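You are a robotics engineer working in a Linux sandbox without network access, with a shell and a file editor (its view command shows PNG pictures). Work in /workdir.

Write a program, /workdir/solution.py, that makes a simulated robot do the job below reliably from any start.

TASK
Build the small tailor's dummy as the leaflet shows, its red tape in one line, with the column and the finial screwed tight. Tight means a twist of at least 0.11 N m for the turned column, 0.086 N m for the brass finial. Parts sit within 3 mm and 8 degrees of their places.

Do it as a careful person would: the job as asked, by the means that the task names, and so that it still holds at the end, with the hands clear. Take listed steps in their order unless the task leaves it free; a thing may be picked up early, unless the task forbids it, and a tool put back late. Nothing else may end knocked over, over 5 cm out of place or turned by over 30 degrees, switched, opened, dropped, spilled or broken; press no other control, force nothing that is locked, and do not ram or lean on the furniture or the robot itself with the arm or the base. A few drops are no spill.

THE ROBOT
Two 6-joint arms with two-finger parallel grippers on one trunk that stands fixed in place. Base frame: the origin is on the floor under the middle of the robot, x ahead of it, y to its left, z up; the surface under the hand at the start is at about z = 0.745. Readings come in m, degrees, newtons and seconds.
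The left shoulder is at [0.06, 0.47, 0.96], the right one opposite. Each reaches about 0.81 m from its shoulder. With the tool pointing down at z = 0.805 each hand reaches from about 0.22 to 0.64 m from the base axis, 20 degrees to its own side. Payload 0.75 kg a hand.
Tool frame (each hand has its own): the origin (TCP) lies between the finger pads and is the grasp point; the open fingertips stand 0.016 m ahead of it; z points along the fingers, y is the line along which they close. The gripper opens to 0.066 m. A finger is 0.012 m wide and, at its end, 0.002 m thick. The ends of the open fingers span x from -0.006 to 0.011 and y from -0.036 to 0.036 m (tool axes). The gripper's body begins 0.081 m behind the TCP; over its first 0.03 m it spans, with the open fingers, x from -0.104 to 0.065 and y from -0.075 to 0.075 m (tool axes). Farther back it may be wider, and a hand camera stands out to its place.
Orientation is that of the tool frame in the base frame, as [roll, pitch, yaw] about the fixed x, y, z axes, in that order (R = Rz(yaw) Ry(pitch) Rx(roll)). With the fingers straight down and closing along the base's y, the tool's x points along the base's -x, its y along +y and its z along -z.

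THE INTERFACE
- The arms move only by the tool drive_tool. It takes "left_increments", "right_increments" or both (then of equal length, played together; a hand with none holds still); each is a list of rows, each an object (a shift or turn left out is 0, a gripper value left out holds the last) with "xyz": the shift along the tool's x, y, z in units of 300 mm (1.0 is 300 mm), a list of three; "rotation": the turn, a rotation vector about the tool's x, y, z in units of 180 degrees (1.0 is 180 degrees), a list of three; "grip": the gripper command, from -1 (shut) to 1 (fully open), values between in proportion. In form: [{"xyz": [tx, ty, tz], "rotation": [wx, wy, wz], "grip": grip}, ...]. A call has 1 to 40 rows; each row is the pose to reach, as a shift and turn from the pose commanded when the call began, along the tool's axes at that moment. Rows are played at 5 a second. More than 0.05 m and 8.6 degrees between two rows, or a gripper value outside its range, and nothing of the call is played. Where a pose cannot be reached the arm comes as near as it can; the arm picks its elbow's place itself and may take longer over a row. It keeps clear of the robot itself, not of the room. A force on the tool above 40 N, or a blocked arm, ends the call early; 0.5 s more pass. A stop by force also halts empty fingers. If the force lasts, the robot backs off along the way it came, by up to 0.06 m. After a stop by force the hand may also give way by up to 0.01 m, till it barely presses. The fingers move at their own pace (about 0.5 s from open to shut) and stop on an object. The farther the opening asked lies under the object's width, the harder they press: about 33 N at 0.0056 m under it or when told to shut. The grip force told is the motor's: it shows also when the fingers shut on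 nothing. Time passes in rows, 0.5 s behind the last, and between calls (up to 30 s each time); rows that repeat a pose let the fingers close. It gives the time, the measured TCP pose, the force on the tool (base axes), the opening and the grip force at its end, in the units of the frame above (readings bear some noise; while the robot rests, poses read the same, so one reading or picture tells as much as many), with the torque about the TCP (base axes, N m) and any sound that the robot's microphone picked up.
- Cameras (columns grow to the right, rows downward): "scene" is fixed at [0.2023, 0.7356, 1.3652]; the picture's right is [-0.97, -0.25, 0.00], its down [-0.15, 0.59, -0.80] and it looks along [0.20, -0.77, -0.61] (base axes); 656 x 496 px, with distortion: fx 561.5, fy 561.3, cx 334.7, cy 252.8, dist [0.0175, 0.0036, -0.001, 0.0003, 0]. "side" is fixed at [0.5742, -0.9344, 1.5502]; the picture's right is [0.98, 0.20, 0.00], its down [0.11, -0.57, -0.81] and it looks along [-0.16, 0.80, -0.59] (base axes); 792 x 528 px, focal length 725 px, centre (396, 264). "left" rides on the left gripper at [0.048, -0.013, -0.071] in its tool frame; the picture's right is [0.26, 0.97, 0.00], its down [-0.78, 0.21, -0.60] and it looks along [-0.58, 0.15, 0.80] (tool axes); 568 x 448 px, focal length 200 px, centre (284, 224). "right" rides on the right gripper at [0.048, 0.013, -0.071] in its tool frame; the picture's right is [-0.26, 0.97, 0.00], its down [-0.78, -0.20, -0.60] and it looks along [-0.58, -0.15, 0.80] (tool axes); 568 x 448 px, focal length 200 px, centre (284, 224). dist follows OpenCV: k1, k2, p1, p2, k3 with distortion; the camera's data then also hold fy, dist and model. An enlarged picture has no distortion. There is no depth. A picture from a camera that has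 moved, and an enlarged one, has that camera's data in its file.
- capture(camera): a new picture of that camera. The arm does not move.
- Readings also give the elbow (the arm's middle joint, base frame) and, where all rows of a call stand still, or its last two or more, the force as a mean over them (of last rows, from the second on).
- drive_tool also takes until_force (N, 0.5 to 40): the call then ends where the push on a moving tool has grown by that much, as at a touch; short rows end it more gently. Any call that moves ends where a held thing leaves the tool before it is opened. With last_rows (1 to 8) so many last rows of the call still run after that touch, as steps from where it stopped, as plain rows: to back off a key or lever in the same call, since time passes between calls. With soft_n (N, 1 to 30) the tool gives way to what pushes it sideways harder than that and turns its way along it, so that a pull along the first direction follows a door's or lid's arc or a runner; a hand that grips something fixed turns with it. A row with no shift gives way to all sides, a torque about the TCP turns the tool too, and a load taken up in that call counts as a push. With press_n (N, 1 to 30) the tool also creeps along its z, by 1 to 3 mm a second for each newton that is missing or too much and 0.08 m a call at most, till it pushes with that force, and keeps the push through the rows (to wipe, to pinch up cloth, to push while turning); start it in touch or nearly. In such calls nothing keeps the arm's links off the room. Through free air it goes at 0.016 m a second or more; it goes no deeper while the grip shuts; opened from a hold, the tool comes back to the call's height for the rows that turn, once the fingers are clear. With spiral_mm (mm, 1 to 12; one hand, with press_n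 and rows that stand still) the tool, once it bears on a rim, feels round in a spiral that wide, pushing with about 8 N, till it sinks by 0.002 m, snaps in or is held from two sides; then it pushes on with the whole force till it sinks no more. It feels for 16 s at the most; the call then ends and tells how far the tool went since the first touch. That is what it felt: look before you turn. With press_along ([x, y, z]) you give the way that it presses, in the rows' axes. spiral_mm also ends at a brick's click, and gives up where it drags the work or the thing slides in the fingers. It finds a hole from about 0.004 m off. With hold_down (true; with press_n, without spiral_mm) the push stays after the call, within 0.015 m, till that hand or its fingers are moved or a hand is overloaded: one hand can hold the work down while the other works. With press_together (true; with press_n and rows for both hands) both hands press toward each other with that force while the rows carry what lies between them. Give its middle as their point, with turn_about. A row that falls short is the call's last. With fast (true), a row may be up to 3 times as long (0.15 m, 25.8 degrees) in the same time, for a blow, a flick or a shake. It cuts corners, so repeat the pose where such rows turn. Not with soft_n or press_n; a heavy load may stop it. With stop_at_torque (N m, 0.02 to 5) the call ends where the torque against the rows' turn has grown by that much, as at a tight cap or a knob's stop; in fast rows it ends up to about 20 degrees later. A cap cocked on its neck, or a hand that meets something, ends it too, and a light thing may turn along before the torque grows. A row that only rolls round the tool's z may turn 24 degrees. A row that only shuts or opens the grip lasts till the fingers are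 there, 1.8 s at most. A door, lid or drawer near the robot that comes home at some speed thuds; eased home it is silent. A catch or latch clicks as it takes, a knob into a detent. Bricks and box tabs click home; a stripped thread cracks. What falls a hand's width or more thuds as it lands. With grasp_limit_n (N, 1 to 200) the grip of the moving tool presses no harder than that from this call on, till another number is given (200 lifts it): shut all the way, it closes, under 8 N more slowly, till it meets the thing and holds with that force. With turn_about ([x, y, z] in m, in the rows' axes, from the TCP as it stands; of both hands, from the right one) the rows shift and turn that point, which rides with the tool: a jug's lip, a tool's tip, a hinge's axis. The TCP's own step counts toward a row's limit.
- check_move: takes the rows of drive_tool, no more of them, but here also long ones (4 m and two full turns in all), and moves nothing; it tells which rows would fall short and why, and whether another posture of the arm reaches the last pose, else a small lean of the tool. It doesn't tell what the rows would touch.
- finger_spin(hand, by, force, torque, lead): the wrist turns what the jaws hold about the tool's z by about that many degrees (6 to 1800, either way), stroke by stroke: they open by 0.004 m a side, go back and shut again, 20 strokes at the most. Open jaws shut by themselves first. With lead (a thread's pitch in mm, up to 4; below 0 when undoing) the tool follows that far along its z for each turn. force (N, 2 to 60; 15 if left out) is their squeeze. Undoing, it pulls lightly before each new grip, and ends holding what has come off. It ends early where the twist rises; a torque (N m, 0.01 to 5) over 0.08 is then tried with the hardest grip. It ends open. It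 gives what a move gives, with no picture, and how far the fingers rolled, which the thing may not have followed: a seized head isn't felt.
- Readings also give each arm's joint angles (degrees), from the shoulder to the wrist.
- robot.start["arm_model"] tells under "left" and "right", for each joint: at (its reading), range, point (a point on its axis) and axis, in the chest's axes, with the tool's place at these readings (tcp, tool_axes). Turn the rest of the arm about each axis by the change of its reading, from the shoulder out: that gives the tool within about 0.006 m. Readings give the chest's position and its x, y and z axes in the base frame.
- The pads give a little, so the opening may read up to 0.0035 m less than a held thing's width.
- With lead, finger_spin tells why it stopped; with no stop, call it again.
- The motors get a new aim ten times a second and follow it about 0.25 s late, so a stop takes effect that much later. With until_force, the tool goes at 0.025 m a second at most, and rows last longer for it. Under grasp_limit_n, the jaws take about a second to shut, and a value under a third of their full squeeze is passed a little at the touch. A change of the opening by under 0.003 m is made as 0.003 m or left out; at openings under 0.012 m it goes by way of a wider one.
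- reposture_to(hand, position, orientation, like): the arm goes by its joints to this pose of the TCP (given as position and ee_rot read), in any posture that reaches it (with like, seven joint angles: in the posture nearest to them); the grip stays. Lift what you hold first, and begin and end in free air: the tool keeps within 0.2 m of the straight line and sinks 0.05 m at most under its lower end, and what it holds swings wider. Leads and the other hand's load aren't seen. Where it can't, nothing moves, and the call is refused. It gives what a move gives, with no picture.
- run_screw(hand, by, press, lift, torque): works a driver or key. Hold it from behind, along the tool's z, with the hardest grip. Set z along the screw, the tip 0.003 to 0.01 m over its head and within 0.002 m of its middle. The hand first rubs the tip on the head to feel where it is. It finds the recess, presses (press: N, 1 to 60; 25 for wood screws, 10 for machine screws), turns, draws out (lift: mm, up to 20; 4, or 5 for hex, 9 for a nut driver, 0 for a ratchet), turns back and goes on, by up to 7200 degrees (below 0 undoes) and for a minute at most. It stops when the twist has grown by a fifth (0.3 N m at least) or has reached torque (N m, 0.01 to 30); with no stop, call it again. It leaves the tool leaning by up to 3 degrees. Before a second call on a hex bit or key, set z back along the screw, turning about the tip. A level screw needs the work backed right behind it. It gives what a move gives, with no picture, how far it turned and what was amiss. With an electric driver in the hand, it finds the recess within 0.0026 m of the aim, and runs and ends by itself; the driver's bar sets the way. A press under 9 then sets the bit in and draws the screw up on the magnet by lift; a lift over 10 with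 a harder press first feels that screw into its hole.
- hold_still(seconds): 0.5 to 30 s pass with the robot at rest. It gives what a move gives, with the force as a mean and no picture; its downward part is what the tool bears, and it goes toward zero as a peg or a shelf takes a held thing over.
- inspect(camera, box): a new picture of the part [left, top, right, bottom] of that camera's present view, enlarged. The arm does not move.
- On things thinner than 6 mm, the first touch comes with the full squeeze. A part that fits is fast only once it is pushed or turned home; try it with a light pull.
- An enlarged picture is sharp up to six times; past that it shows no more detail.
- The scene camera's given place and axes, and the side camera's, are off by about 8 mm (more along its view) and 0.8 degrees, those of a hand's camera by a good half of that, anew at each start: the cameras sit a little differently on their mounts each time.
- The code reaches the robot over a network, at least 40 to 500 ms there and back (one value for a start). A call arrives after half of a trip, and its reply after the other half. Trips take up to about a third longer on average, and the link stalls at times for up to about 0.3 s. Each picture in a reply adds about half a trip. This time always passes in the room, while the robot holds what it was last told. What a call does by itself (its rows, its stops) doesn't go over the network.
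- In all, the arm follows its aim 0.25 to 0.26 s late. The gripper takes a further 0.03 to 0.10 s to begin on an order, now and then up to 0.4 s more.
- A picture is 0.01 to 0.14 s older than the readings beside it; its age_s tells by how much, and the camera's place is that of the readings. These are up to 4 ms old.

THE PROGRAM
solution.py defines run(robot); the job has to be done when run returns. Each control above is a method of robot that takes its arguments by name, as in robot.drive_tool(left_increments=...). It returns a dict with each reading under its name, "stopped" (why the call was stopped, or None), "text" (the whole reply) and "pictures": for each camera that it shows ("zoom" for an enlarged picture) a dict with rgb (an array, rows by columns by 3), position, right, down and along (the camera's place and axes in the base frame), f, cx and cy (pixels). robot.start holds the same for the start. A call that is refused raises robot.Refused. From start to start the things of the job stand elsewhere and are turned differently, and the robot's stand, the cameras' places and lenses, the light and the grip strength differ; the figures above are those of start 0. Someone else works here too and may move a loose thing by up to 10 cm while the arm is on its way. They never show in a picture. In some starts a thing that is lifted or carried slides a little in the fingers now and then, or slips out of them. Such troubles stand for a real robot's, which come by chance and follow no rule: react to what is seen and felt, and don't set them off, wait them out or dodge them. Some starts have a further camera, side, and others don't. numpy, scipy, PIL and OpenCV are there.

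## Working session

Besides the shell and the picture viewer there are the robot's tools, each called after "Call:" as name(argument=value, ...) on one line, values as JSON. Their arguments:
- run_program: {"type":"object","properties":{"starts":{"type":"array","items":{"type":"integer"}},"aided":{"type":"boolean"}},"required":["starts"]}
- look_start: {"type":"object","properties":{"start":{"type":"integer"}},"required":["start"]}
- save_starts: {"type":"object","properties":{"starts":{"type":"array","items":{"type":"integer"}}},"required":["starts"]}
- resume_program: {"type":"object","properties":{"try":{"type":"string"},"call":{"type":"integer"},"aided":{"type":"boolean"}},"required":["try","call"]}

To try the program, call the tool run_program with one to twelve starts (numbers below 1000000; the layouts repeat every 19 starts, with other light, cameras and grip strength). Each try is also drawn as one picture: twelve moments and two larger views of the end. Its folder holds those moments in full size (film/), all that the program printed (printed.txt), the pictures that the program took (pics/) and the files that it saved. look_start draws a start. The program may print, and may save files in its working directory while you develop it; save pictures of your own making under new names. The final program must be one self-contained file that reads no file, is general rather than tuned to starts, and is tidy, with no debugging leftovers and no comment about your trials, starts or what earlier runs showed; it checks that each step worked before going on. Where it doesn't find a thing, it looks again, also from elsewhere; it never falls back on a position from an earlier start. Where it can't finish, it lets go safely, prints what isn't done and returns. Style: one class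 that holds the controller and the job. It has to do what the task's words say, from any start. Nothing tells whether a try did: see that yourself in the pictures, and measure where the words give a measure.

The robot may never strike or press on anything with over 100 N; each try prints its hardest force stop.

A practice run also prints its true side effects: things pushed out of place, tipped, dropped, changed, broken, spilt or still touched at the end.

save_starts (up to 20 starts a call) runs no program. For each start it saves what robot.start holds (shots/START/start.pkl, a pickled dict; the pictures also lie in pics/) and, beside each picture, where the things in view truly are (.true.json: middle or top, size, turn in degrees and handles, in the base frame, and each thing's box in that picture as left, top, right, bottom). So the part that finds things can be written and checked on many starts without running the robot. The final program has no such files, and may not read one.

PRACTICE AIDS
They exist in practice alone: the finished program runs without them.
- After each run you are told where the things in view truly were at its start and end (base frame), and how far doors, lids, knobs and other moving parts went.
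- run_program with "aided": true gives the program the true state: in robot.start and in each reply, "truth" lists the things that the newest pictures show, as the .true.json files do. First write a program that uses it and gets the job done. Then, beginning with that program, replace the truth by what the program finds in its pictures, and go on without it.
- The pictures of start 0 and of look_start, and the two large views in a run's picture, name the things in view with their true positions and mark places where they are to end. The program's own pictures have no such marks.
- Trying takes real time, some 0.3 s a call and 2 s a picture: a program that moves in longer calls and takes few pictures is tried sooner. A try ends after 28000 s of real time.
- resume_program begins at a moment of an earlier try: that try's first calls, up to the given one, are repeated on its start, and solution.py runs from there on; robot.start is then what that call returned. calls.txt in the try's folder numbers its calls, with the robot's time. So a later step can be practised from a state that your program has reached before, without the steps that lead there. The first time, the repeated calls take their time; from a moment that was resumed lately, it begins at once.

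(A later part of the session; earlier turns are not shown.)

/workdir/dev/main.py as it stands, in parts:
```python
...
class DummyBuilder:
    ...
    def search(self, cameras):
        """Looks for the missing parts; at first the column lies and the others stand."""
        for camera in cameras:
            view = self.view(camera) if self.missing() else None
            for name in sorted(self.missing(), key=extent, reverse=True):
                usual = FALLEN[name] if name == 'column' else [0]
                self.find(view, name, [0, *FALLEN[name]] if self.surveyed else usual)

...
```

```bash
cd /workdir; python3 - <<'E'
import re,collections
rows=[]
for l in open('/tmp/f.txt'):
    m=re.search(r'\[(\d+) t(\d+)\] (\d+) (\w+) disc (None|n (\d+) share ([\d.]+) sur [\d.]+) disc\((.*)\)',l)
    if m and int(m[1])>843:
        e=[float(x) for x in m[8].split(',')]
        if max(abs(e[0]),abs(e[1]))<30: rows.append((int(m[1]),m[4],m[3],m[5],e))
last=None
for r in rows:
    k=(r[0],r[4])
    if k!=last: print(r)
    last=k
E
```

```text
(851, 'scene', '409', 'n 16 share 0.28 sur 0.1', [4.0, -3.0, -10.2, -34.0, -90.0])
(851, 'scene', '410', 'n 17 share 0.29 sur 0.1', [-6.0, 2.0, 0.4, 71.0, 0.0])
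(852, 'scene', '413', 'n 17 share 0.29 sur 0.0', [4.0, -3.0, -10.2, -34.0, -90.0])
(852, 'scene', '414', 'n 13 share 0.27 sur 0.4', [-1.0, 2.0, 0.4, -109.0, 0.0])
(852, 'scene', '415', 'n 17 share 0.29 sur 0.0', [4.0, -3.0, -10.2, -34.0, -90.0])
(853, 'scene', '417', 'n 15 share 0.26 sur 0.0', [4.0, -3.0, -10.2, -34.0, -90.0])
(853, 'scene', '418', 'n 14 share 0.29 sur 0.3', [-1.0, 2.0, 0.4, -109.0, 0.0])
(869, 'scene', '445', 'n 16 share 0.28 sur 0.0', [4.0, -3.0, -10.2, -34.0, -90.0])
(869, 'scene', '446', 'n 17 share 0.29 sur 0.0', [-6.0, 2.0, 0.4, 71.0, 0.0])
(870, 'scene', '449', 'n 18 share 0.31 sur 0.1', [4.0, -3.0, -10.2, -34.0, -90.0])
(870, 'scene', '450', 'n 13 share 0.22 sur 0.1', [-1.0, 2.0, 0.4, 71.0, 0.0])
(870, 'scene', '451', 'n 18 share 0.31 sur 0.1', [4.0, -3.0, -10.2, -34.0, -90.0])
(871, 'scene', '453', 'n 18 share 0.31 sur 0.1', [4.0, -3.0, -10.2, -34.0, -90.0])
(871, 'scene', '454', 'n 19 share 0.32 sur 0.5', [-1.0, 2.0, 0.4, 71.0, 0.0])
(898, 'scene', '501', 'n 13 share 0.22 sur 0.0', [4.0, -3.0, -10.2, -34.0, -90.0])
(898, 'scene', '502', 'n 16 share 0.28 sur 0.1', [-6.0, 2.0, 0.4, 71.0, 0.0])
(899, 'scene', '505', 'n 16 share 0.28 sur 0.0', [4.0, -3.0, -10.2, -34.0, -90.0])
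(899, 'scene', '506', 'n 12 share 0.25 sur 0.5', [-1.0, 2.0, 0.4, -109.0, 0.0])
(899, 'scene', '507', 'n 16 share 0.28 sur 0.0', [4.0, -3.0, -10.2, -34.0, -90.0])
(900, 'scene', '509', 'n 19 share 0.33 sur 0.0', [4.0, -3.0, -10.2, -34.0, -90.0])
(900, 'scene', '510', 'n 15 share 0.31 sur 0.7', [-1.0, 2.0, 0.4, -109.0, 0.0])
(900, 'scene', '511', 'n 19 share 0.33 sur 0.0', [4.0, -3.0, -10.2, -34.0, -90.0])
(929, 'scene', '555', 'n 18 share 0.31 sur 0.1', [4.0, -3.0, -10.2, -34.0, -90.0])
(929, 'scene', '556', 'n 20 share 0.34 sur 0.2', [-6.0, 2.0, 0.4, 71.0, 0.0])
(930, 'scene', '559', 'n 14 share 0.24 sur 0.0', [4.0, -3.0, -10.2, -34.0, -90.0])
(930, 'scene', '560', 'n 11 share 0.22 sur 0.2', [-1.0, 2.0, 0.4, -109.0, 0.0])
(930, 'scene', '561', 'n 14 share 0.24 sur 0.0', [4.0, -3.0, -10.2, -34.0, -90.0])
(931, 'scene', '563', 'n 20 share 0.34 sur 0.0', [4.0, -3.0, -10.2, -34.0, -90.0])
(931, 'scene', '564', 'n 14 share 0.29 sur 0.3', [-1.0, 2.0, 0.4, -109.0, 0.0])
(931, 'scene', '565', 'n 20 share 0.34 sur 0.0', [4.0, -3.0, -10.2, -34.0, -90.0])
(955, 'scene', '594', 'n 16 share 0.28 sur 0.1', [4.0, -3.0, -10.2, -34.0, -90.0])
(955, 'scene', '595', 'n 18 share 0.31 sur 0.1', [-6.0, 2.0, 0.4, 71.0, 0.0])
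(956, 'scene', '598', 'n 16 share 0.28 sur 0.0', [4.0, -3.0, -10.2, -34.0, -90.0])
(956, 'scene', '599', 'n 13 share 0.27 sur 0.3', [-1.0, 2.0, 0.4, -109.0, 0.0])
(956, 'scene', '600', 'n 16 share 0.28 sur 0.0', [4.0, -3.0, -10.2, -34.0, -90.0])
(957, 'scene', '602', 'n 20 share 0.34 sur 0.0', [4.0, -3.0, -10.2, -34.0, -90.0])
(957, 'scene', '603', 'n 12 share 0.25 sur 0.6', [-1.0, 2.0, 0.4, -109.0, 0.0])
(957, 'scene', '604', 'n 20 share 0.34 sur 0.0', [4.0, -3.0, -10.2, -34.0, -90.0])
(986, 'scene', '649', 'n 14 share 0.24 sur 0.1', [4.0, -3.0, -10.2, -34.0, -90.0])
(986, 'scene', '650', 'n 15 share 0.25 sur 0.1', [-6.0, 2.0, 0.4, 71.0, 0.0])
(987, 'scene', '653', 'n 17 share 0.29 sur 0.0', [4.0, -3.0, -10.2, -34.0, -90.0])
(987, 'scene', '654', 'n 17 share 0.35 sur 0.5', [-1.0, 2.0, 0.4, -109.0, 0.0])
(988, 'scene', '657', 'n 19 share 0.33 sur 0.0', [4.0, -3.0, -10.2, -34.0, -90.0])
(988, 'scene', '658', 'n 14 share 0.29 sur 0.3', [-1.0, 2.0, 0.4, -109.0, 0.0])
(988, 'scene', '659', 'n 19 share 0.33 sur 0.0', [4.0, -3.0, -10.2, -34.0, -90.0])
(1011, 'scene', '686', 'n 14 share 0.24 sur 0.0', [4.0, -3.0, -10.2, -34.0, -90.0])
(1011, 'scene', '687', 'n 16 share 0.28 sur 0.1', [-6.0, 2.0, 0.4, 71.0, 0.0])
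(1012, 'scene', '690', 'n 15 share 0.26 sur 0.0', [4.0, -3.0, -10.2, -34.0, -90.0])
(1012, 'scene', '691', 'n 13 share 0.27 sur 0.2', [-1.0, 2.0, 0.4, -109.0, 0.0])
(1012, 'scene', '692', 'n 15 share 0.26 sur 0.0', [4.0, -3.0, -10.2, -34.0, -90.0])
(1013, 'scene', '694', 'n 19 share 0.33 sur 0.0', [4.0, -3.0, -10.2, -34.0, -90.0])
(1013, 'scene', '695', 'n 16 share 0.33 sur 0.3', [-1.0, 2.0, 0.4, -109.0, 0.0])
(1013, 'scene', '696', 'n 19 share 0.33 sur 0.0', [4.0, -3.0, -10.2, -34.0, -90.0])
(1030, 'scene', '722', 'n 18 share 0.31 sur 0.1', [4.0, -3.0, -10.2, -34.0, -90.0])
(1030, 'scene', '723', 'n 16 share 0.27 sur 0.1', [-6.0, 2.0, 0.4, 71.0, 0.0])
(1030, 'scene', '724', 'n 18 share 0.31 sur 0.1', [4.0, -3.0, -10.2, -34.0, -90.0])
(1031, 'scene', '726', 'n 15 share 0.26 sur 0.0', [4.0, -3.0, -10.2, -34.0, -90.0])
(1031, 'scene', '727', 'n 14 share 0.24 sur 0.2', [-1.0, 2.0, 0.4, 71.0, 0.0])
(1031, 'scene', '728', 'n 15 share 0.26 sur 0.0', [4.0, -3.0, -10.2, -34.0, -90.0])
(1032, 'scene', '730', 'n 14 share 0.24 sur 0.1', [4.0, -3.0, -10.2, -34.0, -90.0])
(1032, 'scene', '731', 'n 14 share 0.24 sur 0.5', [-1.0, 2.0, 0.4, 71.0, 0.0])
(1032, 'scene', '732', 'n 14 share 0.24 sur 0.1', [4.0, -3.0, -10.2, -34.0, -90.0])
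(1048, 'left', '754', 'n 9 share 0.24 sur 0.1', [14.0, -3.0, -10.2, -34.0, -90.0])
(1048, 'left', '755', 'n 14 share 0.50 sur 0.3', [4.0, -3.0, 0.4, -109.0, 0.0])
(1052, 'scene', '762', 'n 17 share 0.29 sur 0.1', [4.0, -3.0, -10.2, -34.0, -90.0])
(1052, 'scene', '763', 'n 15 share 0.25 sur 0.1', [-6.0, 2.0, 0.4, 71.0, 0.0])
(1052, 'scene', '764', 'n 17 share 0.29 sur 0.1', [4.0, -3.0, -10.2, -34.0, -90.0])
(1053, 'scene', '766', 'n 18 share 0.31 sur 0.0', [4.0, -3.0, -10.2, -34.0, -90.0])
(1053, 'scene', '767', 'n 14 share 0.29 sur 0.2', [-1.0, 2.0, 0.4, -109.0, 0.0])
(1053, 'scene', '768', 'n 18 share 0.31 sur 0.0', [4.0, -3.0, -10.2, -34.0, -90.0])
(1054, 'scene', '770', 'n 18 share 0.31 sur 0.0', [4.0, -3.0, -10.2, -34.0, -90.0])
(1054, 'scene', '771', 'n 13 share 0.27 sur 0.4', [-1.0, 2.0, 0.4, -109.0, 0.0])
(1054, 'scene', '772', 'n 18 share 0.31 sur 0.0', [4.0, -3.0, -10.2, -34.0, -90.0])
(1080, 'scene', '810', 'n 16 share 0.28 sur 0.0', [4.0, -3.0, -10.2, -34.0, -90.0])
(1080, 'scene', '811', 'n 16 share 0.27 sur 0.1', [-6.0, 2.0, 0.4, 71.0, 0.0])
(1080, 'scene', '812', 'n 16 share 0.28 sur 0.0', [4.0, -3.0, -10.2, -34.0, -90.0])
(1081, 'scene', '814', 'n 17 share 0.29 sur 0.0', [4.0, -3.0, -10.2, -34.0, -90.0])
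(1081, 'scene', '815', 'n 13 share 0.27 sur 0.4', [-1.0, 2.0, 0.4, -109.0, 0.0])
(1081, 'scene', '816', 'n 17 share 0.29 sur 0.0', [4.0, -3.0, -10.2, -34.0, -90.0])
(1082, 'scene', '818', 'n 16 share 0.28 sur 0.0', [4.0, -3.0, -10.2, -34.0, -90.0])
(1082, 'scene', '819', 'n 14 share 0.29 sur 0.3', [-1.0, 2.0, 0.4, -109.0, 0.0])
(1082, 'scene', '820', 'n 16 share 0.28 sur 0.0', [4.0, -3.0, -10.2, -34.0, -90.0])
(1106, 'scene', '862', 'n 17 share 0.29 sur 0.0', [4.0, -3.0, -10.2, -34.0, -90.0])
(1106, 'scene', '863', 'n 14 share 0.24 sur 0.1', [-6.0, 2.0, 0.4, 71.0, 0.0])
(1106, 'scene', '864', 'n 17 share 0.29 sur 0.0', [4.0, -3.0, -10.2, -34.0, -90.0])
(1107, 'scene', '866', 'n 18 share 0.31 sur 0.0', [4.0, -3.0, -10.2, -34.0, -90.0])
(1107, 'scene', '867', 'n 14 share 0.29 sur 0.3', [-1.0, 2.0, 0.4, -109.0, 0.0])
(1107, 'scene', '868', 'n 18 share 0.31 sur 0.0', [4.0, -3.0, -10.2, -34.0, -90.0])
(1108, 'scene', '870', 'n 14 share 0.24 sur 0.1', [4.0, -3.0, -10.2, -34.0, -90.0])
(1108, 'scene', '871', 'n 11 share 0.23 sur 0.5', [-1.0, 2.0, 0.4, -109.0, 0.0])
(1108, 'scene', '872', 'n 14 share 0.24 sur 0.1', [4.0, -3.0, -10.2, -34.0, -90.0])
(1132, 'scene', '916', 'n 16 share 0.28 sur 0.1', [4.0, -3.0, -10.2, -34.0, -90.0])
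(1132, 'scene', '917', 'n 18 share 0.31 sur 0.1', [-6.0, 2.0, 0.4, 71.0, 0.0])
(1133, 'scene', '920', 'n 18 share 0.31 sur 0.1', [4.0, -3.0, -10.2, -34.0, -90.0])
(1133, 'scene', '921', 'n 12 share 0.25 sur 0.4', [-1.0, 2.0, 0.4, -109.0, 0.0])
(1133, 'scene', '922', 'n 18 share 0.31 sur 0.1', [4.0, -3.0, -10.2, -34.0, -90.0])
(1134, 'scene', '924', 'n 16 share 0.28 sur 0.0', [4.0, -3.0, -10.2, -34.0, -90.0])
(1134, 'scene', '925', 'n 16 share 0.33 sur 0.2', [-1.0, 2.0, 0.4, -109.0, 0.0])
(1154, 'scene', '949', 'n 16 share 0.28 sur 0.1', [4.0, -3.0, -10.2, -34.0, -90.0])
(1154, 'scene', '950', 'n 13 share 0.22 sur 0.1', [-6.0, 2.0, 0.4, 71.0, 0.0])
(1154, 'scene', '951', 'n 16 share 0.28 sur 0.1', [4.0, -3.0, -10.2, -34.0, -90.0])
(1155, 'scene', '953', 'n 18 share 0.31 sur 0.0', [4.0, -3.0, -10.2, -34.0, -90.0])
(1155, 'scene', '954', 'n 14 share 0.29 sur 0.4', [-1.0, 2.0, 0.4, -109.0, 0.0])
(1155, 'scene', '955', 'n 18 share 0.31 sur 0.0', [4.0, -3.0, -10.2, -34.0, -90.0])
(1156, 'scene', '957', 'n 16 share 0.28 sur 0.0', [4.0, -3.0, -10.2, -34.0, -90.0])
(1156, 'scene', '958', 'n 14 share 0.29 sur 0.2', [-1.0, 2.0, 0.4, -109.0, 0.0])
(1156, 'scene', '959', 'n 16 share 0.28 sur 0.0', [4.0, -3.0, -10.2, -34.0, -90.0])
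(1176, 'scene', '973', 'n 15 share 0.26 sur 0.1', [4.0, -3.0, -10.2, -34.0, -90.0])
(1176, 'scene', '974', 'n 15 share 0.26 sur 0.1', [-6.0, 2.0, 0.4, 71.0, 0.0])
(1176, 'scene', '975', 'n 15 share 0.26 sur 0.1', [4.0, -3.0, -10.2, -34.0, -90.0])
(1177, 'scene', '977', 'n 15 share 0.26 sur 0.0', [4.0, -3.0, -10.2, -34.0, -90.0])
(1177, 'scene', '978', 'n 13 share 0.27 sur 0.4', [-1.0, 2.0, 0.4, -109.0, 0.0])
(1177, 'scene', '979', 'n 15 share 0.26 sur 0.0', [4.0, -3.0, -10.2, -34.0, -90.0])
(1178, 'scene', '981', 'n 18 share 0.31 sur 0.1', [4.0, -3.0, -10.2, -34.0, -90.0])
(1178, 'scene', '982', 'n 14 share 0.29 sur 0.4', [-1.0, 2.0, 0.4, -109.0, 0.0])
(1178, 'scene', '983', 'n 18 share 0.31 sur 0.1', [4.0, -3.0, -10.2, -34.0, -90.0])
(1196, 'scene', '1009', 'n 15 share 0.26 sur 0.1', [4.0, -3.0, -10.2, -34.0, -90.0])
(1196, 'scene', '1010', 'n 16 share 0.28 sur 0.0', [-6.0, 2.0, 0.4, 71.0, 0.0])
(1197, 'scene', '1013', 'n 17 share 0.29 sur 0.0', [4.0, -3.0, -10.2, -34.0, -90.0])
(1197, 'scene', '1014', 'n 12 share 0.25 sur 0.3', [-1.0, 2.0, 0.4, -109.0, 0.0])
(1197, 'scene', '1015', 'n 17 share 0.29 sur 0.0', [4.0, -3.0, -10.2, -34.0, -90.0])
(1198, 'scene', '1017', 'n 15 share 0.26 sur 0.1', [4.0, -3.0, -10.2, -34.0, -90.0])
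(1198, 'scene', '1018', 'n 13 share 0.27 sur 0.3', [-1.0, 2.0, 0.4, -109.0, 0.0])
(1198, 'scene', '1019', 'n 15 share 0.26 sur 0.1', [4.0, -3.0, -10.2, -34.0, -90.0])
(1212, 'left', '1041', 'n 11 share 0.29 sur 0.0', [9.0, -3.0, -10.2, -34.0, -90.0])
(1212, 'left', '1042', 'n 9 share 0.24 sur 0.0', [-6.0, 2.0, 0.4, -154.0, 0.0])
(1212, 'left', '1043', 'n 11 share 0.29 sur 0.0', [9.0, -3.0, -10.2, -34.0, -90.0])
(1213, 'left', '1045', 'n 10 share 0.26 sur 0.0', [14.0, -8.0, -10.2, -34.0, -90.0])
(1213, 'left', '1046', 'n 8 share 0.28 sur 0.1', [-1.0, -3.0, 0.4, 26.0, 0.0])
(1213, 'left', '1047', 'n 10 share 0.26 sur 0.0', [14.0, -8.0, -10.2, -34.0, -90.0])
(1235, 'scene', '1077', 'n 18 share 0.31 sur 0.1', [4.0, -3.0, -10.2, -34.0, -90.0])
(1235, 'scene', '1078', 'n 16 share 0.28 sur 0.1', [-6.0, 2.0, 0.4, 71.0, 0.0])
(1235, 'scene', '1079', 'n 18 share 0.31 sur 0.1', [4.0, -3.0, -10.2, -34.0, -90.0])
(1236, 'scene', '1081', 'n 20 share 0.34 sur 0.0', [4.0, -3.0, -10.2, -34.0, -90.0])
(1236, 'scene', '1082', 'n 12 share 0.21 sur 0.1', [-1.0, 2.0, 0.4, 71.0, 0.0])
(1236, 'scene', '1083', 'n 20 share 0.34 sur 0.0', [4.0, -3.0, -10.2, -34.0, -90.0])
(1237, 'scene', '1085', 'n 16 share 0.28 sur 0.0', [4.0, -3.0, -10.2, -34.0, -90.0])
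(1237, 'scene', '1086', 'n 13 share 0.22 sur 0.2', [-1.0, 2.0, 0.4, 71.0, 0.0])
(1237, 'scene', '1087', 'n 16 share 0.28 sur 0.0', [4.0, -3.0, -10.2, -34.0, -90.0])
(1262, 'scene', '1136', 'n 16 share 0.28 sur 0.0', [4.0, -3.0, -10.2, -34.0, -90.0])
(1262, 'scene', '1137', 'n 15 share 0.25 sur 0.0', [-6.0, 2.0, 0.4, 71.0, 0.0])
(1262, 'scene', '1138', 'n 16 share 0.28 sur 0.0', [4.0, -3.0, -10.2, -34.0, -90.0])
(1263, 'scene', '1140', 'n 17 share 0.29 sur 0.1', [4.0, -3.0, -10.2, -34.0, -90.0])
(1263, 'scene', '1141', 'n 15 share 0.31 sur 0.3', [-1.0, 2.0, 0.4, -109.0, 0.0])
(1263, 'scene', '1142', 'n 17 share 0.29 sur 0.1', [4.0, -3.0, -10.2, -34.0, -90.0])
(1264, 'scene', '1144', 'n 18 share 0.31 sur 0.0', [4.0, -3.0, -10.2, -34.0, -90.0])
(1264, 'scene', '1145', 'n 13 share 0.27 sur 0.4', [-1.0, 2.0, 0.4, -109.0, 0.0])
(1264, 'scene', '1146', 'n 18 share 0.31 sur 0.0', [4.0, -3.0, -10.2, -34.0, -90.0])
(1290, 'scene', '1183', 'n 17 share 0.29 sur 0.0', [4.0, -3.0, -10.2, -34.0, -90.0])
(1290, 'scene', '1184', 'n 14 share 0.24 sur 0.1', [-6.0, 2.0, 0.4, 71.0, 0.0])
(1290, 'scene', '1185', 'n 17 share 0.29 sur 0.0', [4.0, -3.0, -10.2, -34.0, -90.0])
(1291, 'scene', '1187', 'n 16 share 0.28 sur 0.1', [4.0, -3.0, -10.2, -34.0, -90.0])
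(1291, 'scene', '1188', 'n 16 share 0.33 sur 0.1', [-1.0, 2.0, 0.4, -109.0, 0.0])
(1292, 'scene', '1191', 'n 18 share 0.31 sur 0.0', [4.0, -3.0, -10.2, -34.0, -90.0])
(1292, 'scene', '1192', 'n 12 share 0.24 sur 0.1', [-1.0, 2.0, 0.4, -109.0, 0.0])
(1292, 'scene', '1193', 'n 18 share 0.31 sur 0.0', [4.0, -3.0, -10.2, -34.0, -90.0])
(1320, 'scene', '1235', 'n 17 share 0.29 sur 0.0', [4.0, -3.0, -10.2, -34.0, -90.0])
(1320, 'scene', '1236', 'n 16 share 0.27 sur 0.2', [-6.0, 2.0, 0.4, 71.0, 0.0])
(1320, 'scene', '1237', 'n 17 share 0.29 sur 0.0', [4.0, -3.0, -10.2, -34.0, -90.0])
(1321, 'scene', '1239', 'n 16 share 0.28 sur 0.1', [4.0, -3.0, -10.2, -34.0, -90.0])
(1321, 'scene', '1240', 'n 12 share 0.24 sur 0.4', [-1.0, 2.0, 0.4, -109.0, 0.0])
(1321, 'scene', '1241', 'n 16 share 0.28 sur 0.1', [4.0, -3.0, -10.2, -34.0, -90.0])
(1322, 'scene', '1243', 'n 16 share 0.28 sur 0.1', [4.0, -3.0, -10.2, -34.0, -90.0])
(1322, 'scene', '1244', 'n 17 share 0.35 sur 0.3', [-1.0, 2.0, 0.4, -109.0, 0.0])
(1346, 'scene', '1276', 'n 17 share 0.29 sur 0.1', [4.0, -3.0, -10.2, -34.0, -90.0])
(1346, 'scene', '1277', 'n 15 share 0.26 sur 0.1', [-6.0, 2.0, 0.4, 71.0, 0.0])
(1346, 'scene', '1278', 'n 17 share 0.29 sur 0.1', [4.0, -3.0, -10.2, -34.0, -90.0])
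(1347, 'scene', '1280', 'n 17 share 0.29 sur 0.1', [4.0, -3.0, -10.2, -34.0, -90.0])
(1347, 'scene', '1281', 'n 12 share 0.24 sur 0.1', [-1.0, 2.0, 0.4, -109.0, 0.0])
(1347, 'scene', '1282', 'n 17 share 0.29 sur 0.1', [4.0, -3.0, -10.2, -34.0, -90.0])
(1348, 'scene', '1284', 'n 15 share 0.26 sur 0.0', [4.0, -3.0, -10.2, -34.0, -90.0])
(1348, 'scene', '1285', 'n 12 share 0.24 sur 0.1', [-1.0, 2.0, 0.4, -109.0, 0.0])
(1348, 'scene', '1286', 'n 15 share 0.26 sur 0.0', [4.0, -3.0, -10.2, -34.0, -90.0])
(1377, 'scene', '1331', 'n 18 share 0.31 sur 0.1', [4.0, -3.0, -10.2, -34.0, -90.0])
(1377, 'scene', '1332', 'n 18 share 0.31 sur 0.1', [-6.0, 2.0, 0.4, 71.0, 0.0])
(1377, 'scene', '1333', 'n 18 share 0.31 sur 0.1', [4.0, -3.0, -10.2, -34.0, -90.0])
(1378, 'scene', '1335', 'n 15 share 0.26 sur 0.1', [4.0, -3.0, -10.2, -34.0, -90.0])
(1378, 'scene', '1336', 'n 11 share 0.23 sur 0.6', [-1.0, 2.0, 0.4, -109.0, 0.0])
(1378, 'scene', '1337', 'n 15 share 0.26 sur 0.1', [4.0, -3.0, -10.2, -34.0, -90.0])
(1379, 'scene', '1339', 'n 16 share 0.28 sur 0.0', [4.0, -3.0, -10.2, -34.0, -90.0])
(1379, 'scene', '1340', 'n 13 share 0.27 sur 0.2', [-1.0, 2.0, 0.4, -109.0, 0.0])
(1379, 'scene', '1341', 'n 16 share 0.28 sur 0.0', [4.0, -3.0, -10.2, -34.0, -90.0])
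< truncated lines 183-413 >
...2 share 0.24 sur 0.2', [-1.0, 2.0, 0.4, -109.0, 0.0])
(1981, 'scene', '2385', 'n 18 share 0.31 sur 0.0', [4.0, -3.0, -10.2, -34.0, -90.0])
(1982, 'scene', '2387', 'n 17 share 0.29 sur 0.0', [4.0, -3.0, -10.2, -34.0, -90.0])
(1982, 'scene', '2388', 'n 14 share 0.29 sur 0.5', [-1.0, 2.0, 0.4, -109.0, 0.0])
(1982, 'scene', '2389', 'n 17 share 0.29 sur 0.0', [4.0, -3.0, -10.2, -34.0, -90.0])
(2005, 'scene', '2413', 'n 15 share 0.26 sur 0.1', [4.0, -3.0, -10.2, -34.0, -90.0])
(2005, 'scene', '2414', 'n 14 share 0.24 sur 0.1', [-6.0, 2.0, 0.4, 71.0, 0.0])
(2005, 'scene', '2415', 'n 15 share 0.26 sur 0.1', [4.0, -3.0, -10.2, -34.0, -90.0])
(2006, 'scene', '2417', 'n 16 share 0.28 sur 0.0', [4.0, -3.0, -10.2, -34.0, -90.0])
(2006, 'scene', '2418', 'n 11 share 0.23 sur 0.5', [-1.0, 2.0, 0.4, -109.0, 0.0])
(2006, 'scene', '2419', 'n 16 share 0.28 sur 0.0', [4.0, -3.0, -10.2, -34.0, -90.0])
(2007, 'scene', '2421', 'n 17 share 0.29 sur 0.0', [4.0, -3.0, -10.2, -34.0, -90.0])
(2007, 'scene', '2422', 'n 13 share 0.27 sur 0.1', [-1.0, 2.0, 0.4, -109.0, 0.0])
(2007, 'scene', '2423', 'n 17 share 0.29 sur 0.0', [4.0, -3.0, -10.2, -34.0, -90.0])
(2022, 'left', '2445', 'n 9 share 0.24 sur 0.0', [14.0, -3.0, -10.2, -34.0, -90.0])
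(2022, 'left', '2446', 'n 12 share 0.32 sur 0.1', [-1.0, -3.0, 0.4, -169.0, 0.0])
(2023, 'left', '2449', 'n 9 share 0.24 sur 0.1', [9.0, -3.0, -10.2, -34.0, -90.0])
(2023, 'left', '2450', 'n 13 share 0.34 sur 0.2', [-1.0, -3.0, 0.4, -169.0, 0.0])
(2027, 'scene', '2457', 'n 16 share 0.28 sur 0.0', [4.0, -3.0, -10.2, -34.0, -90.0])
(2027, 'scene', '2458', 'n 12 share 0.20 sur 0.1', [-6.0, 2.0, 0.4, 71.0, 0.0])
(2027, 'scene', '2459', 'n 16 share 0.28 sur 0.0', [4.0, -3.0, -10.2, -34.0, -90.0])
(2028, 'scene', '2461', 'n 17 share 0.29 sur 0.0', [4.0, -3.0, -10.2, -34.0, -90.0])
(2028, 'scene', '2462', 'n 14 share 0.29 sur 0.1', [-1.0, 2.0, 0.4, -109.0, 0.0])
(2028, 'scene', '2463', 'n 17 share 0.29 sur 0.0', [4.0, -3.0, -10.2, -34.0, -90.0])
(2029, 'scene', '2465', 'n 15 share 0.26 sur 0.0', [4.0, -3.0, -10.2, -34.0, -90.0])
(2029, 'scene', '2466', 'n 15 share 0.31 sur 0.3', [-1.0, 2.0, 0.4, -109.0, 0.0])
(2044, 'left', '2488', 'n 8 share 0.13 sur 0.0', [9.0, -3.0, -10.2, -34.0, -90.0])
(2044, 'left', '2489', 'n 5 share 0.09 sur 0.1', [-1.0, -3.0, 0.4, 56.0, 0.0])
(2044, 'left', '2490', 'n 8 share 0.13 sur 0.0', [9.0, -3.0, -10.2, -34.0, -90.0])
(2045, 'left', '2492', 'n 7 share 0.11 sur 0.0', [9.0, -3.0, -10.2, -34.0, -90.0])
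(2045, 'left', '2493', 'n 11 share 0.17 sur 0.1', [-1.0, 2.0, 0.4, 71.0, 0.0])
(2046, 'left', '2496', 'n 8 share 0.13 sur 0.0', [9.0, -3.0, -10.2, -34.0, -90.0])
(2046, 'left', '2497', 'None', [-1.0, -8.0, 0.4, 41.0, 0.0])
(2046, 'left', '2498', 'n 8 share 0.13 sur 0.0', [9.0, -3.0, -10.2, -34.0, -90.0])
(2050, 'scene', '2504', 'n 16 share 0.28 sur 0.1', [4.0, -3.0, -10.2, -34.0, -90.0])
(2050, 'scene', '2505', 'n 18 share 0.31 sur 0.1', [-6.0, 2.0, 0.4, 71.0, 0.0])
(2051, 'scene', '2508', 'n 18 share 0.31 sur 0.0', [4.0, -3.0, -10.2, -34.0, -90.0])
(2051, 'scene', '2509', 'n 12 share 0.24 sur 0.2', [-1.0, 2.0, 0.4, -109.0, 0.0])
(2051, 'scene', '2510', 'n 18 share 0.31 sur 0.0', [4.0, -3.0, -10.2, -34.0, -90.0])
(2052, 'scene', '2512', 'n 16 share 0.28 sur 0.0', [4.0, -3.0, -10.2, -34.0, -90.0])
(2052, 'scene', '2513', 'n 12 share 0.24 sur 0.2', [-1.0, 2.0, 0.4, -109.0, 0.0])
(2052, 'scene', '2514', 'n 16 share 0.28 sur 0.0', [4.0, -3.0, -10.2, -34.0, -90.0])
(2072, 'scene', '2540', 'n 16 share 0.28 sur 0.1', [4.0, -3.0, -10.2, -34.0, -90.0])
(2072, 'scene', '2541', 'n 12 share 0.21 sur 0.1', [-6.0, 2.0, 0.4, 71.0, 0.0])
(2072, 'scene', '2542', 'n 16 share 0.28 sur 0.1', [4.0, -3.0, -10.2, -34.0, -90.0])
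(2073, 'scene', '2544', 'n 16 share 0.28 sur 0.0', [4.0, -3.0, -10.2, -34.0, -90.0])
(2073, 'scene', '2545', 'n 15 share 0.26 sur 0.1', [-1.0, 2.0, 0.4, 71.0, 0.0])
(2073, 'scene', '2546', 'n 16 share 0.28 sur 0.0', [4.0, -3.0, -10.2, -34.0, -90.0])
(2074, 'scene', '2548', 'n 18 share 0.31 sur 0.0', [4.0, -3.0, -10.2, -34.0, -90.0])
(2074, 'scene', '2549', 'n 13 share 0.22 sur 0.1', [-1.0, 2.0, 0.4, 71.0, 0.0])
(2074, 'scene', '2550', 'n 18 share 0.31 sur 0.0', [4.0, -3.0, -10.2, -34.0, -90.0])
(2097, 'scene', '2578', 'n 15 share 0.26 sur 0.1', [4.0, -3.0, -10.2, -34.0, -90.0])
(2097, 'scene', '2579', 'n 15 share 0.25 sur 0.2', [-6.0, 2.0, 0.4, 71.0, 0.0])
(2097, 'scene', '2580', 'n 15 share 0.26 sur 0.1', [4.0, -3.0, -10.2, -34.0, -90.0])
(2098, 'scene', '2582', 'n 18 share 0.31 sur 0.0', [4.0, -3.0, -10.2, -34.0, -90.0])
(2098, 'scene', '2583', 'n 13 share 0.27 sur 0.1', [-1.0, 2.0, 0.4, -109.0, 0.0])
(2098, 'scene', '2584', 'n 18 share 0.31 sur 0.0', [4.0, -3.0, -10.2, -34.0, -90.0])
(2099, 'scene', '2586', 'n 14 share 0.24 sur 0.0', [4.0, -3.0, -10.2, -34.0, -90.0])
(2099, 'scene', '2587', 'n 14 share 0.29 sur 0.2', [-1.0, 2.0, 0.4, -109.0, 0.0])
(2126, 'scene', '2616', 'n 14 share 0.24 sur 0.1', [4.0, -3.0, -10.2, -34.0, -90.0])
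(2126, 'scene', '2617', 'n 16 share 0.27 sur 0.2', [-6.0, 2.0, 0.4, 71.0, 0.0])
(2127, 'scene', '2620', 'n 18 share 0.31 sur 0.0', [4.0, -3.0, -10.2, -34.0, -90.0])
(2127, 'scene', '2621', 'n 16 share 0.33 sur 0.4', [-1.0, 2.0, 0.4, -109.0, 0.0])
(2127, 'scene', '2622', 'n 18 share 0.31 sur 0.0', [4.0, -3.0, -10.2, -34.0, -90.0])
(2128, 'scene', '2624', 'n 16 share 0.28 sur 0.0', [4.0, -3.0, -10.2, -34.0, -90.0])
(2128, 'scene', '2625', 'n 15 share 0.31 sur 0.3', [-1.0, 2.0, 0.4, -109.0, 0.0])
(2155, 'scene', '2673', 'n 16 share 0.28 sur 0.1', [4.0, -3.0, -10.2, -34.0, -90.0])
(2155, 'scene', '2674', 'n 17 share 0.29 sur 0.1', [-6.0, 2.0, 0.4, 71.0, 0.0])
(2156, 'scene', '2677', 'n 19 share 0.33 sur 0.0', [4.0, -3.0, -10.2, -34.0, -90.0])
(2156, 'scene', '2678', 'n 14 share 0.29 sur 0.4', [-1.0, 2.0, 0.4, -109.0, 0.0])
(2156, 'scene', '2679', 'n 19 share 0.33 sur 0.0', [4.0, -3.0, -10.2, -34.0, -90.0])
(2157, 'scene', '2681', 'n 17 share 0.29 sur 0.0', [4.0, -3.0, -10.2, -34.0, -90.0])
(2157, 'scene', '2682', 'n 14 share 0.29 sur 0.2', [-1.0, 2.0, 0.4, -109.0, 0.0])
(2157, 'scene', '2683', 'n 17 share 0.29 sur 0.0', [4.0, -3.0, -10.2, -34.0, -90.0])
(2186, 'scene', '2730', 'n 18 share 0.31 sur 0.1', [4.0, -3.0, -10.2, -34.0, -90.0])
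(2186, 'scene', '2731', 'n 20 share 0.34 sur 0.2', [-6.0, 2.0, 0.4, 71.0, 0.0])
(2187, 'scene', '2734', 'n 20 share 0.34 sur 0.0', [4.0, -3.0, -10.2, -34.0, -90.0])
(2187, 'scene', '2735', 'n 13 share 0.27 sur 0.3', [-1.0, 2.0, 0.4, -109.0, 0.0])
(2187, 'scene', '2736', 'n 20 share 0.34 sur 0.0', [4.0, -3.0, -10.2, -34.0, -90.0])
(2188, 'scene', '2738', 'n 19 share 0.33 sur 0.0', [4.0, -3.0, -10.2, -34.0, -90.0])
(2188, 'scene', '2739', 'n 13 share 0.27 sur 0.4', [-1.0, 2.0, 0.4, -109.0, 0.0])
(2188, 'scene', '2740', 'n 19 share 0.33 sur 0.0', [4.0, -3.0, -10.2, -34.0, -90.0])
(2217, 'scene', '2786', 'n 17 share 0.29 sur 0.1', [4.0, -3.0, -10.2, -34.0, -90.0])
(2217, 'scene', '2787', 'n 13 share 0.22 sur 0.1', [-6.0, 2.0, 0.4, 71.0, 0.0])
(2217, 'scene', '2788', 'n 17 share 0.29 sur 0.1', [4.0, -3.0, -10.2, -34.0, -90.0])
(2218, 'scene', '2790', 'n 17 share 0.29 sur 0.1', [4.0, -3.0, -10.2, -34.0, -90.0])
(2218, 'scene', '2791', 'n 11 share 0.22 sur 0.2', [-1.0, 2.0, 0.4, -109.0, 0.0])
(2218, 'scene', '2792', 'n 17 share 0.29 sur 0.1', [4.0, -3.0, -10.2, -34.0, -90.0])
(2219, 'scene', '2794', 'n 16 share 0.28 sur 0.0', [4.0, -3.0, -10.2, -34.0, -90.0])
(2219, 'scene', '2795', 'n 11 share 0.22 sur 0.3', [-1.0, 2.0, 0.4, -109.0, 0.0])
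(2219, 'scene', '2796', 'n 16 share 0.28 sur 0.0', [4.0, -3.0, -10.2, -34.0, -90.0])
(2247, 'scene', '2822', 'n 17 share 0.29 sur 0.0', [4.0, -3.0, -10.2, -34.0, -90.0])
(2247, 'scene', '2823', 'n 16 share 0.28 sur 0.1', [-6.0, 2.0, 0.4, 71.0, 0.0])
(2247, 'scene', '2824', 'n 17 share 0.29 sur 0.0', [4.0, -3.0, -10.2, -34.0, -90.0])
(2248, 'scene', '2826', 'n 18 share 0.31 sur 0.0', [4.0, -3.0, -10.2, -34.0, -90.0])
(2248, 'scene', '2827', 'n 9 share 0.19 sur 0.5', [-1.0, 2.0, 0.4, -109.0, 0.0])
(2248, 'scene', '2828', 'n 18 share 0.31 sur 0.0', [4.0, -3.0, -10.2, -34.0, -90.0])
(2249, 'scene', '2830', 'n 19 share 0.33 sur 0.0', [4.0, -3.0, -10.2, -34.0, -90.0])
(2249, 'scene', '2831', 'n 14 share 0.29 sur 0.2', [-1.0, 2.0, 0.4, -109.0, 0.0])
(2249, 'scene', '2832', 'n 19 share 0.33 sur 0.0', [4.0, -3.0, -10.2, -34.0, -90.0])
(2265, 'left', '2865', 'n 8 share 0.17 sur 0.2', [14.0, 7.0, -10.2, -34.0, -90.0])
(2265, 'left', '2866', 'n 21 share 0.53 sur 0.4', [4.0, 2.0, 0.4, -94.0, 0.0])
(2270, 'scene', '2876', 'n 16 share 0.28 sur 0.0', [4.0, -3.0, -10.2, -34.0, -90.0])
(2270, 'scene', '2877', 'n 13 share 0.22 sur 0.1', [-6.0, 2.0, 0.4, 71.0, 0.0])
(2270, 'scene', '2878', 'n 16 share 0.28 sur 0.0', [4.0, -3.0, -10.2, -34.0, -90.0])
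(2271, 'scene', '2880', 'n 16 share 0.28 sur 0.0', [4.0, -3.0, -10.2, -34.0, -90.0])
(2271, 'scene', '2881', 'n 15 share 0.31 sur 0.1', [-1.0, 2.0, 0.4, -109.0, 0.0])
(2272, 'scene', '2884', 'n 18 share 0.31 sur 0.0', [4.0, -3.0, -10.2, -34.0, -90.0])
(2272, 'scene', '2885', 'n 13 share 0.27 sur 0.6', [-1.0, 2.0, 0.4, -109.0, 0.0])
(2272, 'scene', '2886', 'n 18 share 0.31 sur 0.0', [4.0, -3.0, -10.2, -34.0, -90.0])
(2292, 'scene', '2928', 'n 15 share 0.26 sur 0.0', [4.0, -3.0, -10.2, -34.0, -90.0])
(2292, 'scene', '2929', 'n 13 share 0.22 sur 0.1', [-6.0, 2.0, 0.4, 71.0, 0.0])
(2292, 'scene', '2930', 'n 15 share 0.26 sur 0.0', [4.0, -3.0, -10.2, -34.0, -90.0])
(2293, 'scene', '2932', 'n 18 share 0.31 sur 0.0', [4.0, -3.0, -10.2, -34.0, -90.0])
(2293, 'scene', '2933', 'n 18 share 0.38 sur 0.6', [-1.0, 2.0, 0.4, -109.0, 0.0])
(2294, 'scene', '2936', 'n 16 share 0.28 sur 0.1', [4.0, -3.0, -10.2, -34.0, -90.0])
(2294, 'scene', '2937', 'n 15 share 0.31 sur 0.2', [-1.0, 2.0, 0.4, -109.0, 0.0])
(2320, 'scene', '2964', 'n 16 share 0.28 sur 0.1', [4.0, -3.0, -10.2, -34.0, -90.0])
(2320, 'scene', '2965', 'n 15 share 0.25 sur 0.1', [-6.0, 2.0, 0.4, 71.0, 0.0])
(2320, 'scene', '2966', 'n 16 share 0.28 sur 0.1', [4.0, -3.0, -10.2, -34.0, -90.0])
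(2321, 'scene', '2968', 'n 17 share 0.29 sur 0.0', [4.0, -3.0, -10.2, -34.0, -90.0])
(2321, 'scene', '2969', 'n 13 share 0.27 sur 0.4', [-1.0, 2.0, 0.4, -109.0, 0.0])
(2321, 'scene', '2970', 'n 17 share 0.29 sur 0.0', [4.0, -3.0, -10.2, -34.0, -90.0])
(2322, 'scene', '2972', 'n 17 share 0.29 sur 0.1', [4.0, -3.0, -10.2, -34.0, -90.0])
(2322, 'scene', '2973', 'n 14 share 0.29 sur 0.3', [-1.0, 2.0, 0.4, -109.0, 0.0])
(2322, 'scene', '2974', 'n 17 share 0.29 sur 0.1', [4.0, -3.0, -10.2, -34.0, -90.0])
(2346, 'scene', '2998', 'n 15 share 0.26 sur 0.1', [4.0, -3.0, -10.2, -34.0, -90.0])
(2346, 'scene', '2999', 'n 17 share 0.29 sur 0.0', [-6.0, 2.0, 0.4, 71.0, 0.0])
(2347, 'scene', '3002', 'n 15 share 0.26 sur 0.0', [4.0, -3.0, -10.2, -34.0, -90.0])
(2347, 'scene', '3003', 'n 16 share 0.33 sur 0.2', [-1.0, 2.0, 0.4, -109.0, 0.0])
(2348, 'scene', '3006', 'n 16 share 0.28 sur 0.0', [4.0, -3.0, -10.2, -34.0, -90.0])
(2348, 'scene', '3007', 'n 11 share 0.22 sur 0.3', [-1.0, 2.0, 0.4, -109.0, 0.0])
(2348, 'scene', '3008', 'n 16 share 0.28 sur 0.0', [4.0, -3.0, -10.2, -34.0, -90.0])
(2368, 'scene', '3034', 'n 16 share 0.28 sur 0.1', [4.0, -3.0, -10.2, -34.0, -90.0])
(2368, 'scene', '3035', 'n 15 share 0.26 sur 0.0', [-6.0, 2.0, 0.4, 71.0, 0.0])
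(2368, 'scene', '3036', 'n 16 share 0.28 sur 0.1', [4.0, -3.0, -10.2, -34.0, -90.0])
(2369, 'scene', '3038', 'n 17 share 0.29 sur 0.0', [4.0, -3.0, -10.2, -34.0, -90.0])
(2369, 'scene', '3039', 'n 12 share 0.24 sur 0.2', [-1.0, 2.0, 0.4, -109.0, 0.0])
(2369, 'scene', '3040', 'n 17 share 0.29 sur 0.0', [4.0, -3.0, -10.2, -34.0, -90.0])
(2370, 'scene', '3042', 'n 15 share 0.26 sur 0.0', [4.0, -3.0, -10.2, -34.0, -90.0])
(2370, 'scene', '3043', 'n 10 share 0.20 sur 0.1', [-1.0, 2.0, 0.4, -109.0, 0.0])
(2370, 'scene', '3044', 'n 15 share 0.26 sur 0.0', [4.0, -3.0, -10.2, -34.0, -90.0])
(2390, 'scene', '3066', 'n 17 share 0.29 sur 0.1', [4.0, -3.0, -10.2, -34.0, -90.0])
(2390, 'scene', '3067', 'n 17 share 0.29 sur 0.1', [-6.0, 2.0, 0.4, 71.0, 0.0])
(2390, 'scene', '3068', 'n 17 share 0.29 sur 0.1', [4.0, -3.0, -10.2, -34.0, -90.0])
(2391, 'scene', '3070', 'n 17 share 0.29 sur 0.0', [4.0, -3.0, -10.2, -34.0, -90.0])
(2391, 'scene', '3071', 'n 13 share 0.27 sur 0.4', [-1.0, 2.0, 0.4, -109.0, 0.0])
(2391, 'scene', '3072', 'n 17 share 0.29 sur 0.0', [4.0, -3.0, -10.2, -34.0, -90.0])
(2392, 'scene', '3074', 'n 18 share 0.31 sur 0.1', [4.0, -3.0, -10.2, -34.0, -90.0])
(2392, 'scene', '3075', 'n 14 share 0.29 sur 0.1', [-1.0, 2.0, 0.4, -109.0, 0.0])
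(2392, 'scene', '3076', 'n 18 share 0.31 sur 0.1', [4.0, -3.0, -10.2, -34.0, -90.0])
(2415, 'scene', '3102', 'n 13 share 0.22 sur 0.0', [4.0, -3.0, -10.2, -34.0, -90.0])
(2415, 'scene', '3103', 'n 14 share 0.24 sur 0.1', [-6.0, 2.0, 0.4, 71.0, 0.0])
(2416, 'scene', '3106', 'n 16 share 0.28 sur 0.0', [4.0, -3.0, -10.2, -34.0, -90.0])
(2416, 'scene', '3107', 'n 15 share 0.26 sur 0.2', [-1.0, 2.0, 0.4, 71.0, 0.0])
(2416, 'scene', '3108', 'n 16 share 0.28 sur 0.0', [4.0, -3.0, -10.2, -34.0, -90.0])
(2417, 'scene', '3110', 'n 19 share 0.33 sur 0.0', [4.0, -3.0, -10.2, -34.0, -90.0])
(2417, 'scene', '3111', 'n 12 share 0.21 sur 0.4', [-1.0, 2.0, 0.4, 71.0, 0.0])
(2417, 'scene', '3112', 'n 19 share 0.33 sur 0.0', [4.0, -3.0, -10.2, -34.0, -90.0])
(2440, 'scene', '3154', 'n 17 share 0.29 sur 0.1', [4.0, -3.0, -10.2, -34.0, -90.0])
(2440, 'scene', '3155', 'n 14 share 0.24 sur 0.1', [-6.0, 2.0, 0.4, 71.0, 0.0])
(2440, 'scene', '3156', 'n 17 share 0.29 sur 0.1', [4.0, -3.0, -10.2, -34.0, -90.0])
(2441, 'scene', '3158', 'n 15 share 0.26 sur 0.0', [4.0, -3.0, -10.2, -34.0, -90.0])
(2441, 'scene', '3159', 'n 15 share 0.31 sur 0.2', [-1.0, 2.0, 0.4, -109.0, 0.0])
(2442, 'scene', '3162', 'n 17 share 0.29 sur 0.0', [4.0, -3.0, -10.2, -34.0, -90.0])
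(2442, 'scene', '3163', 'n 14 share 0.29 sur 0.4', [-1.0, 2.0, 0.4, -109.0, 0.0])
(2442, 'scene', '3164', 'n 17 share 0.29 sur 0.0', [4.0, -3.0, -10.2, -34.0, -90.0])
(2456, 'left', '3185', 'n 10 share 0.18 sur 0.0', [9.0, -8.0, -10.2, -34.0, -90.0])
(2456, 'left', '3186', 'None', [-6.0, -3.0, 0.4, -139.0, 0.0])
(2456, 'left', '3187', 'n 10 share 0.18 sur 0.0', [9.0, -8.0, -10.2, -34.0, -90.0])
(2457, 'left', '3189', 'n 10 share 0.18 sur 0.1', [-1.0, -8.0, -10.2, -34.0, -90.0])
(2457, 'left', '3190', 'n 4 share 0.10 sur 0.2', [-16.0, -3.0, 0.4, 26.0, 0.0])
(2457, 'left', '3191', 'n 10 share 0.18 sur 0.1', [-1.0, -8.0, -10.2, -34.0, -90.0])
(2458, 'left', '3193', 'n 10 share 0.18 sur 0.0', [4.0, -8.0, -10.2, -34.0, -90.0])
(2458, 'left', '3194', 'n 9 share 0.18 sur 0.1', [-11.0, -3.0, 0.4, -154.0, 0.0])
(2458, 'left', '3195', 'n 10 share 0.18 sur 0.0', [4.0, -8.0, -10.2, -34.0, -90.0])
(2462, 'scene', '3201', 'n 17 share 0.29 sur 0.1', [4.0, -3.0, -10.2, -34.0, -90.0])
(2462, 'scene', '3202', 'n 18 share 0.31 sur 0.1', [-6.0, 2.0, 0.4, 71.0, 0.0])
(2463, 'scene', '3205', 'n 17 share 0.29 sur 0.0', [4.0, -3.0, -10.2, -34.0, -90.0])
(2463, 'scene', '3206', 'n 50 share 0.86 sur 0.4', [-1.0, 2.0, 0.4, 86.0, 0.0])
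```

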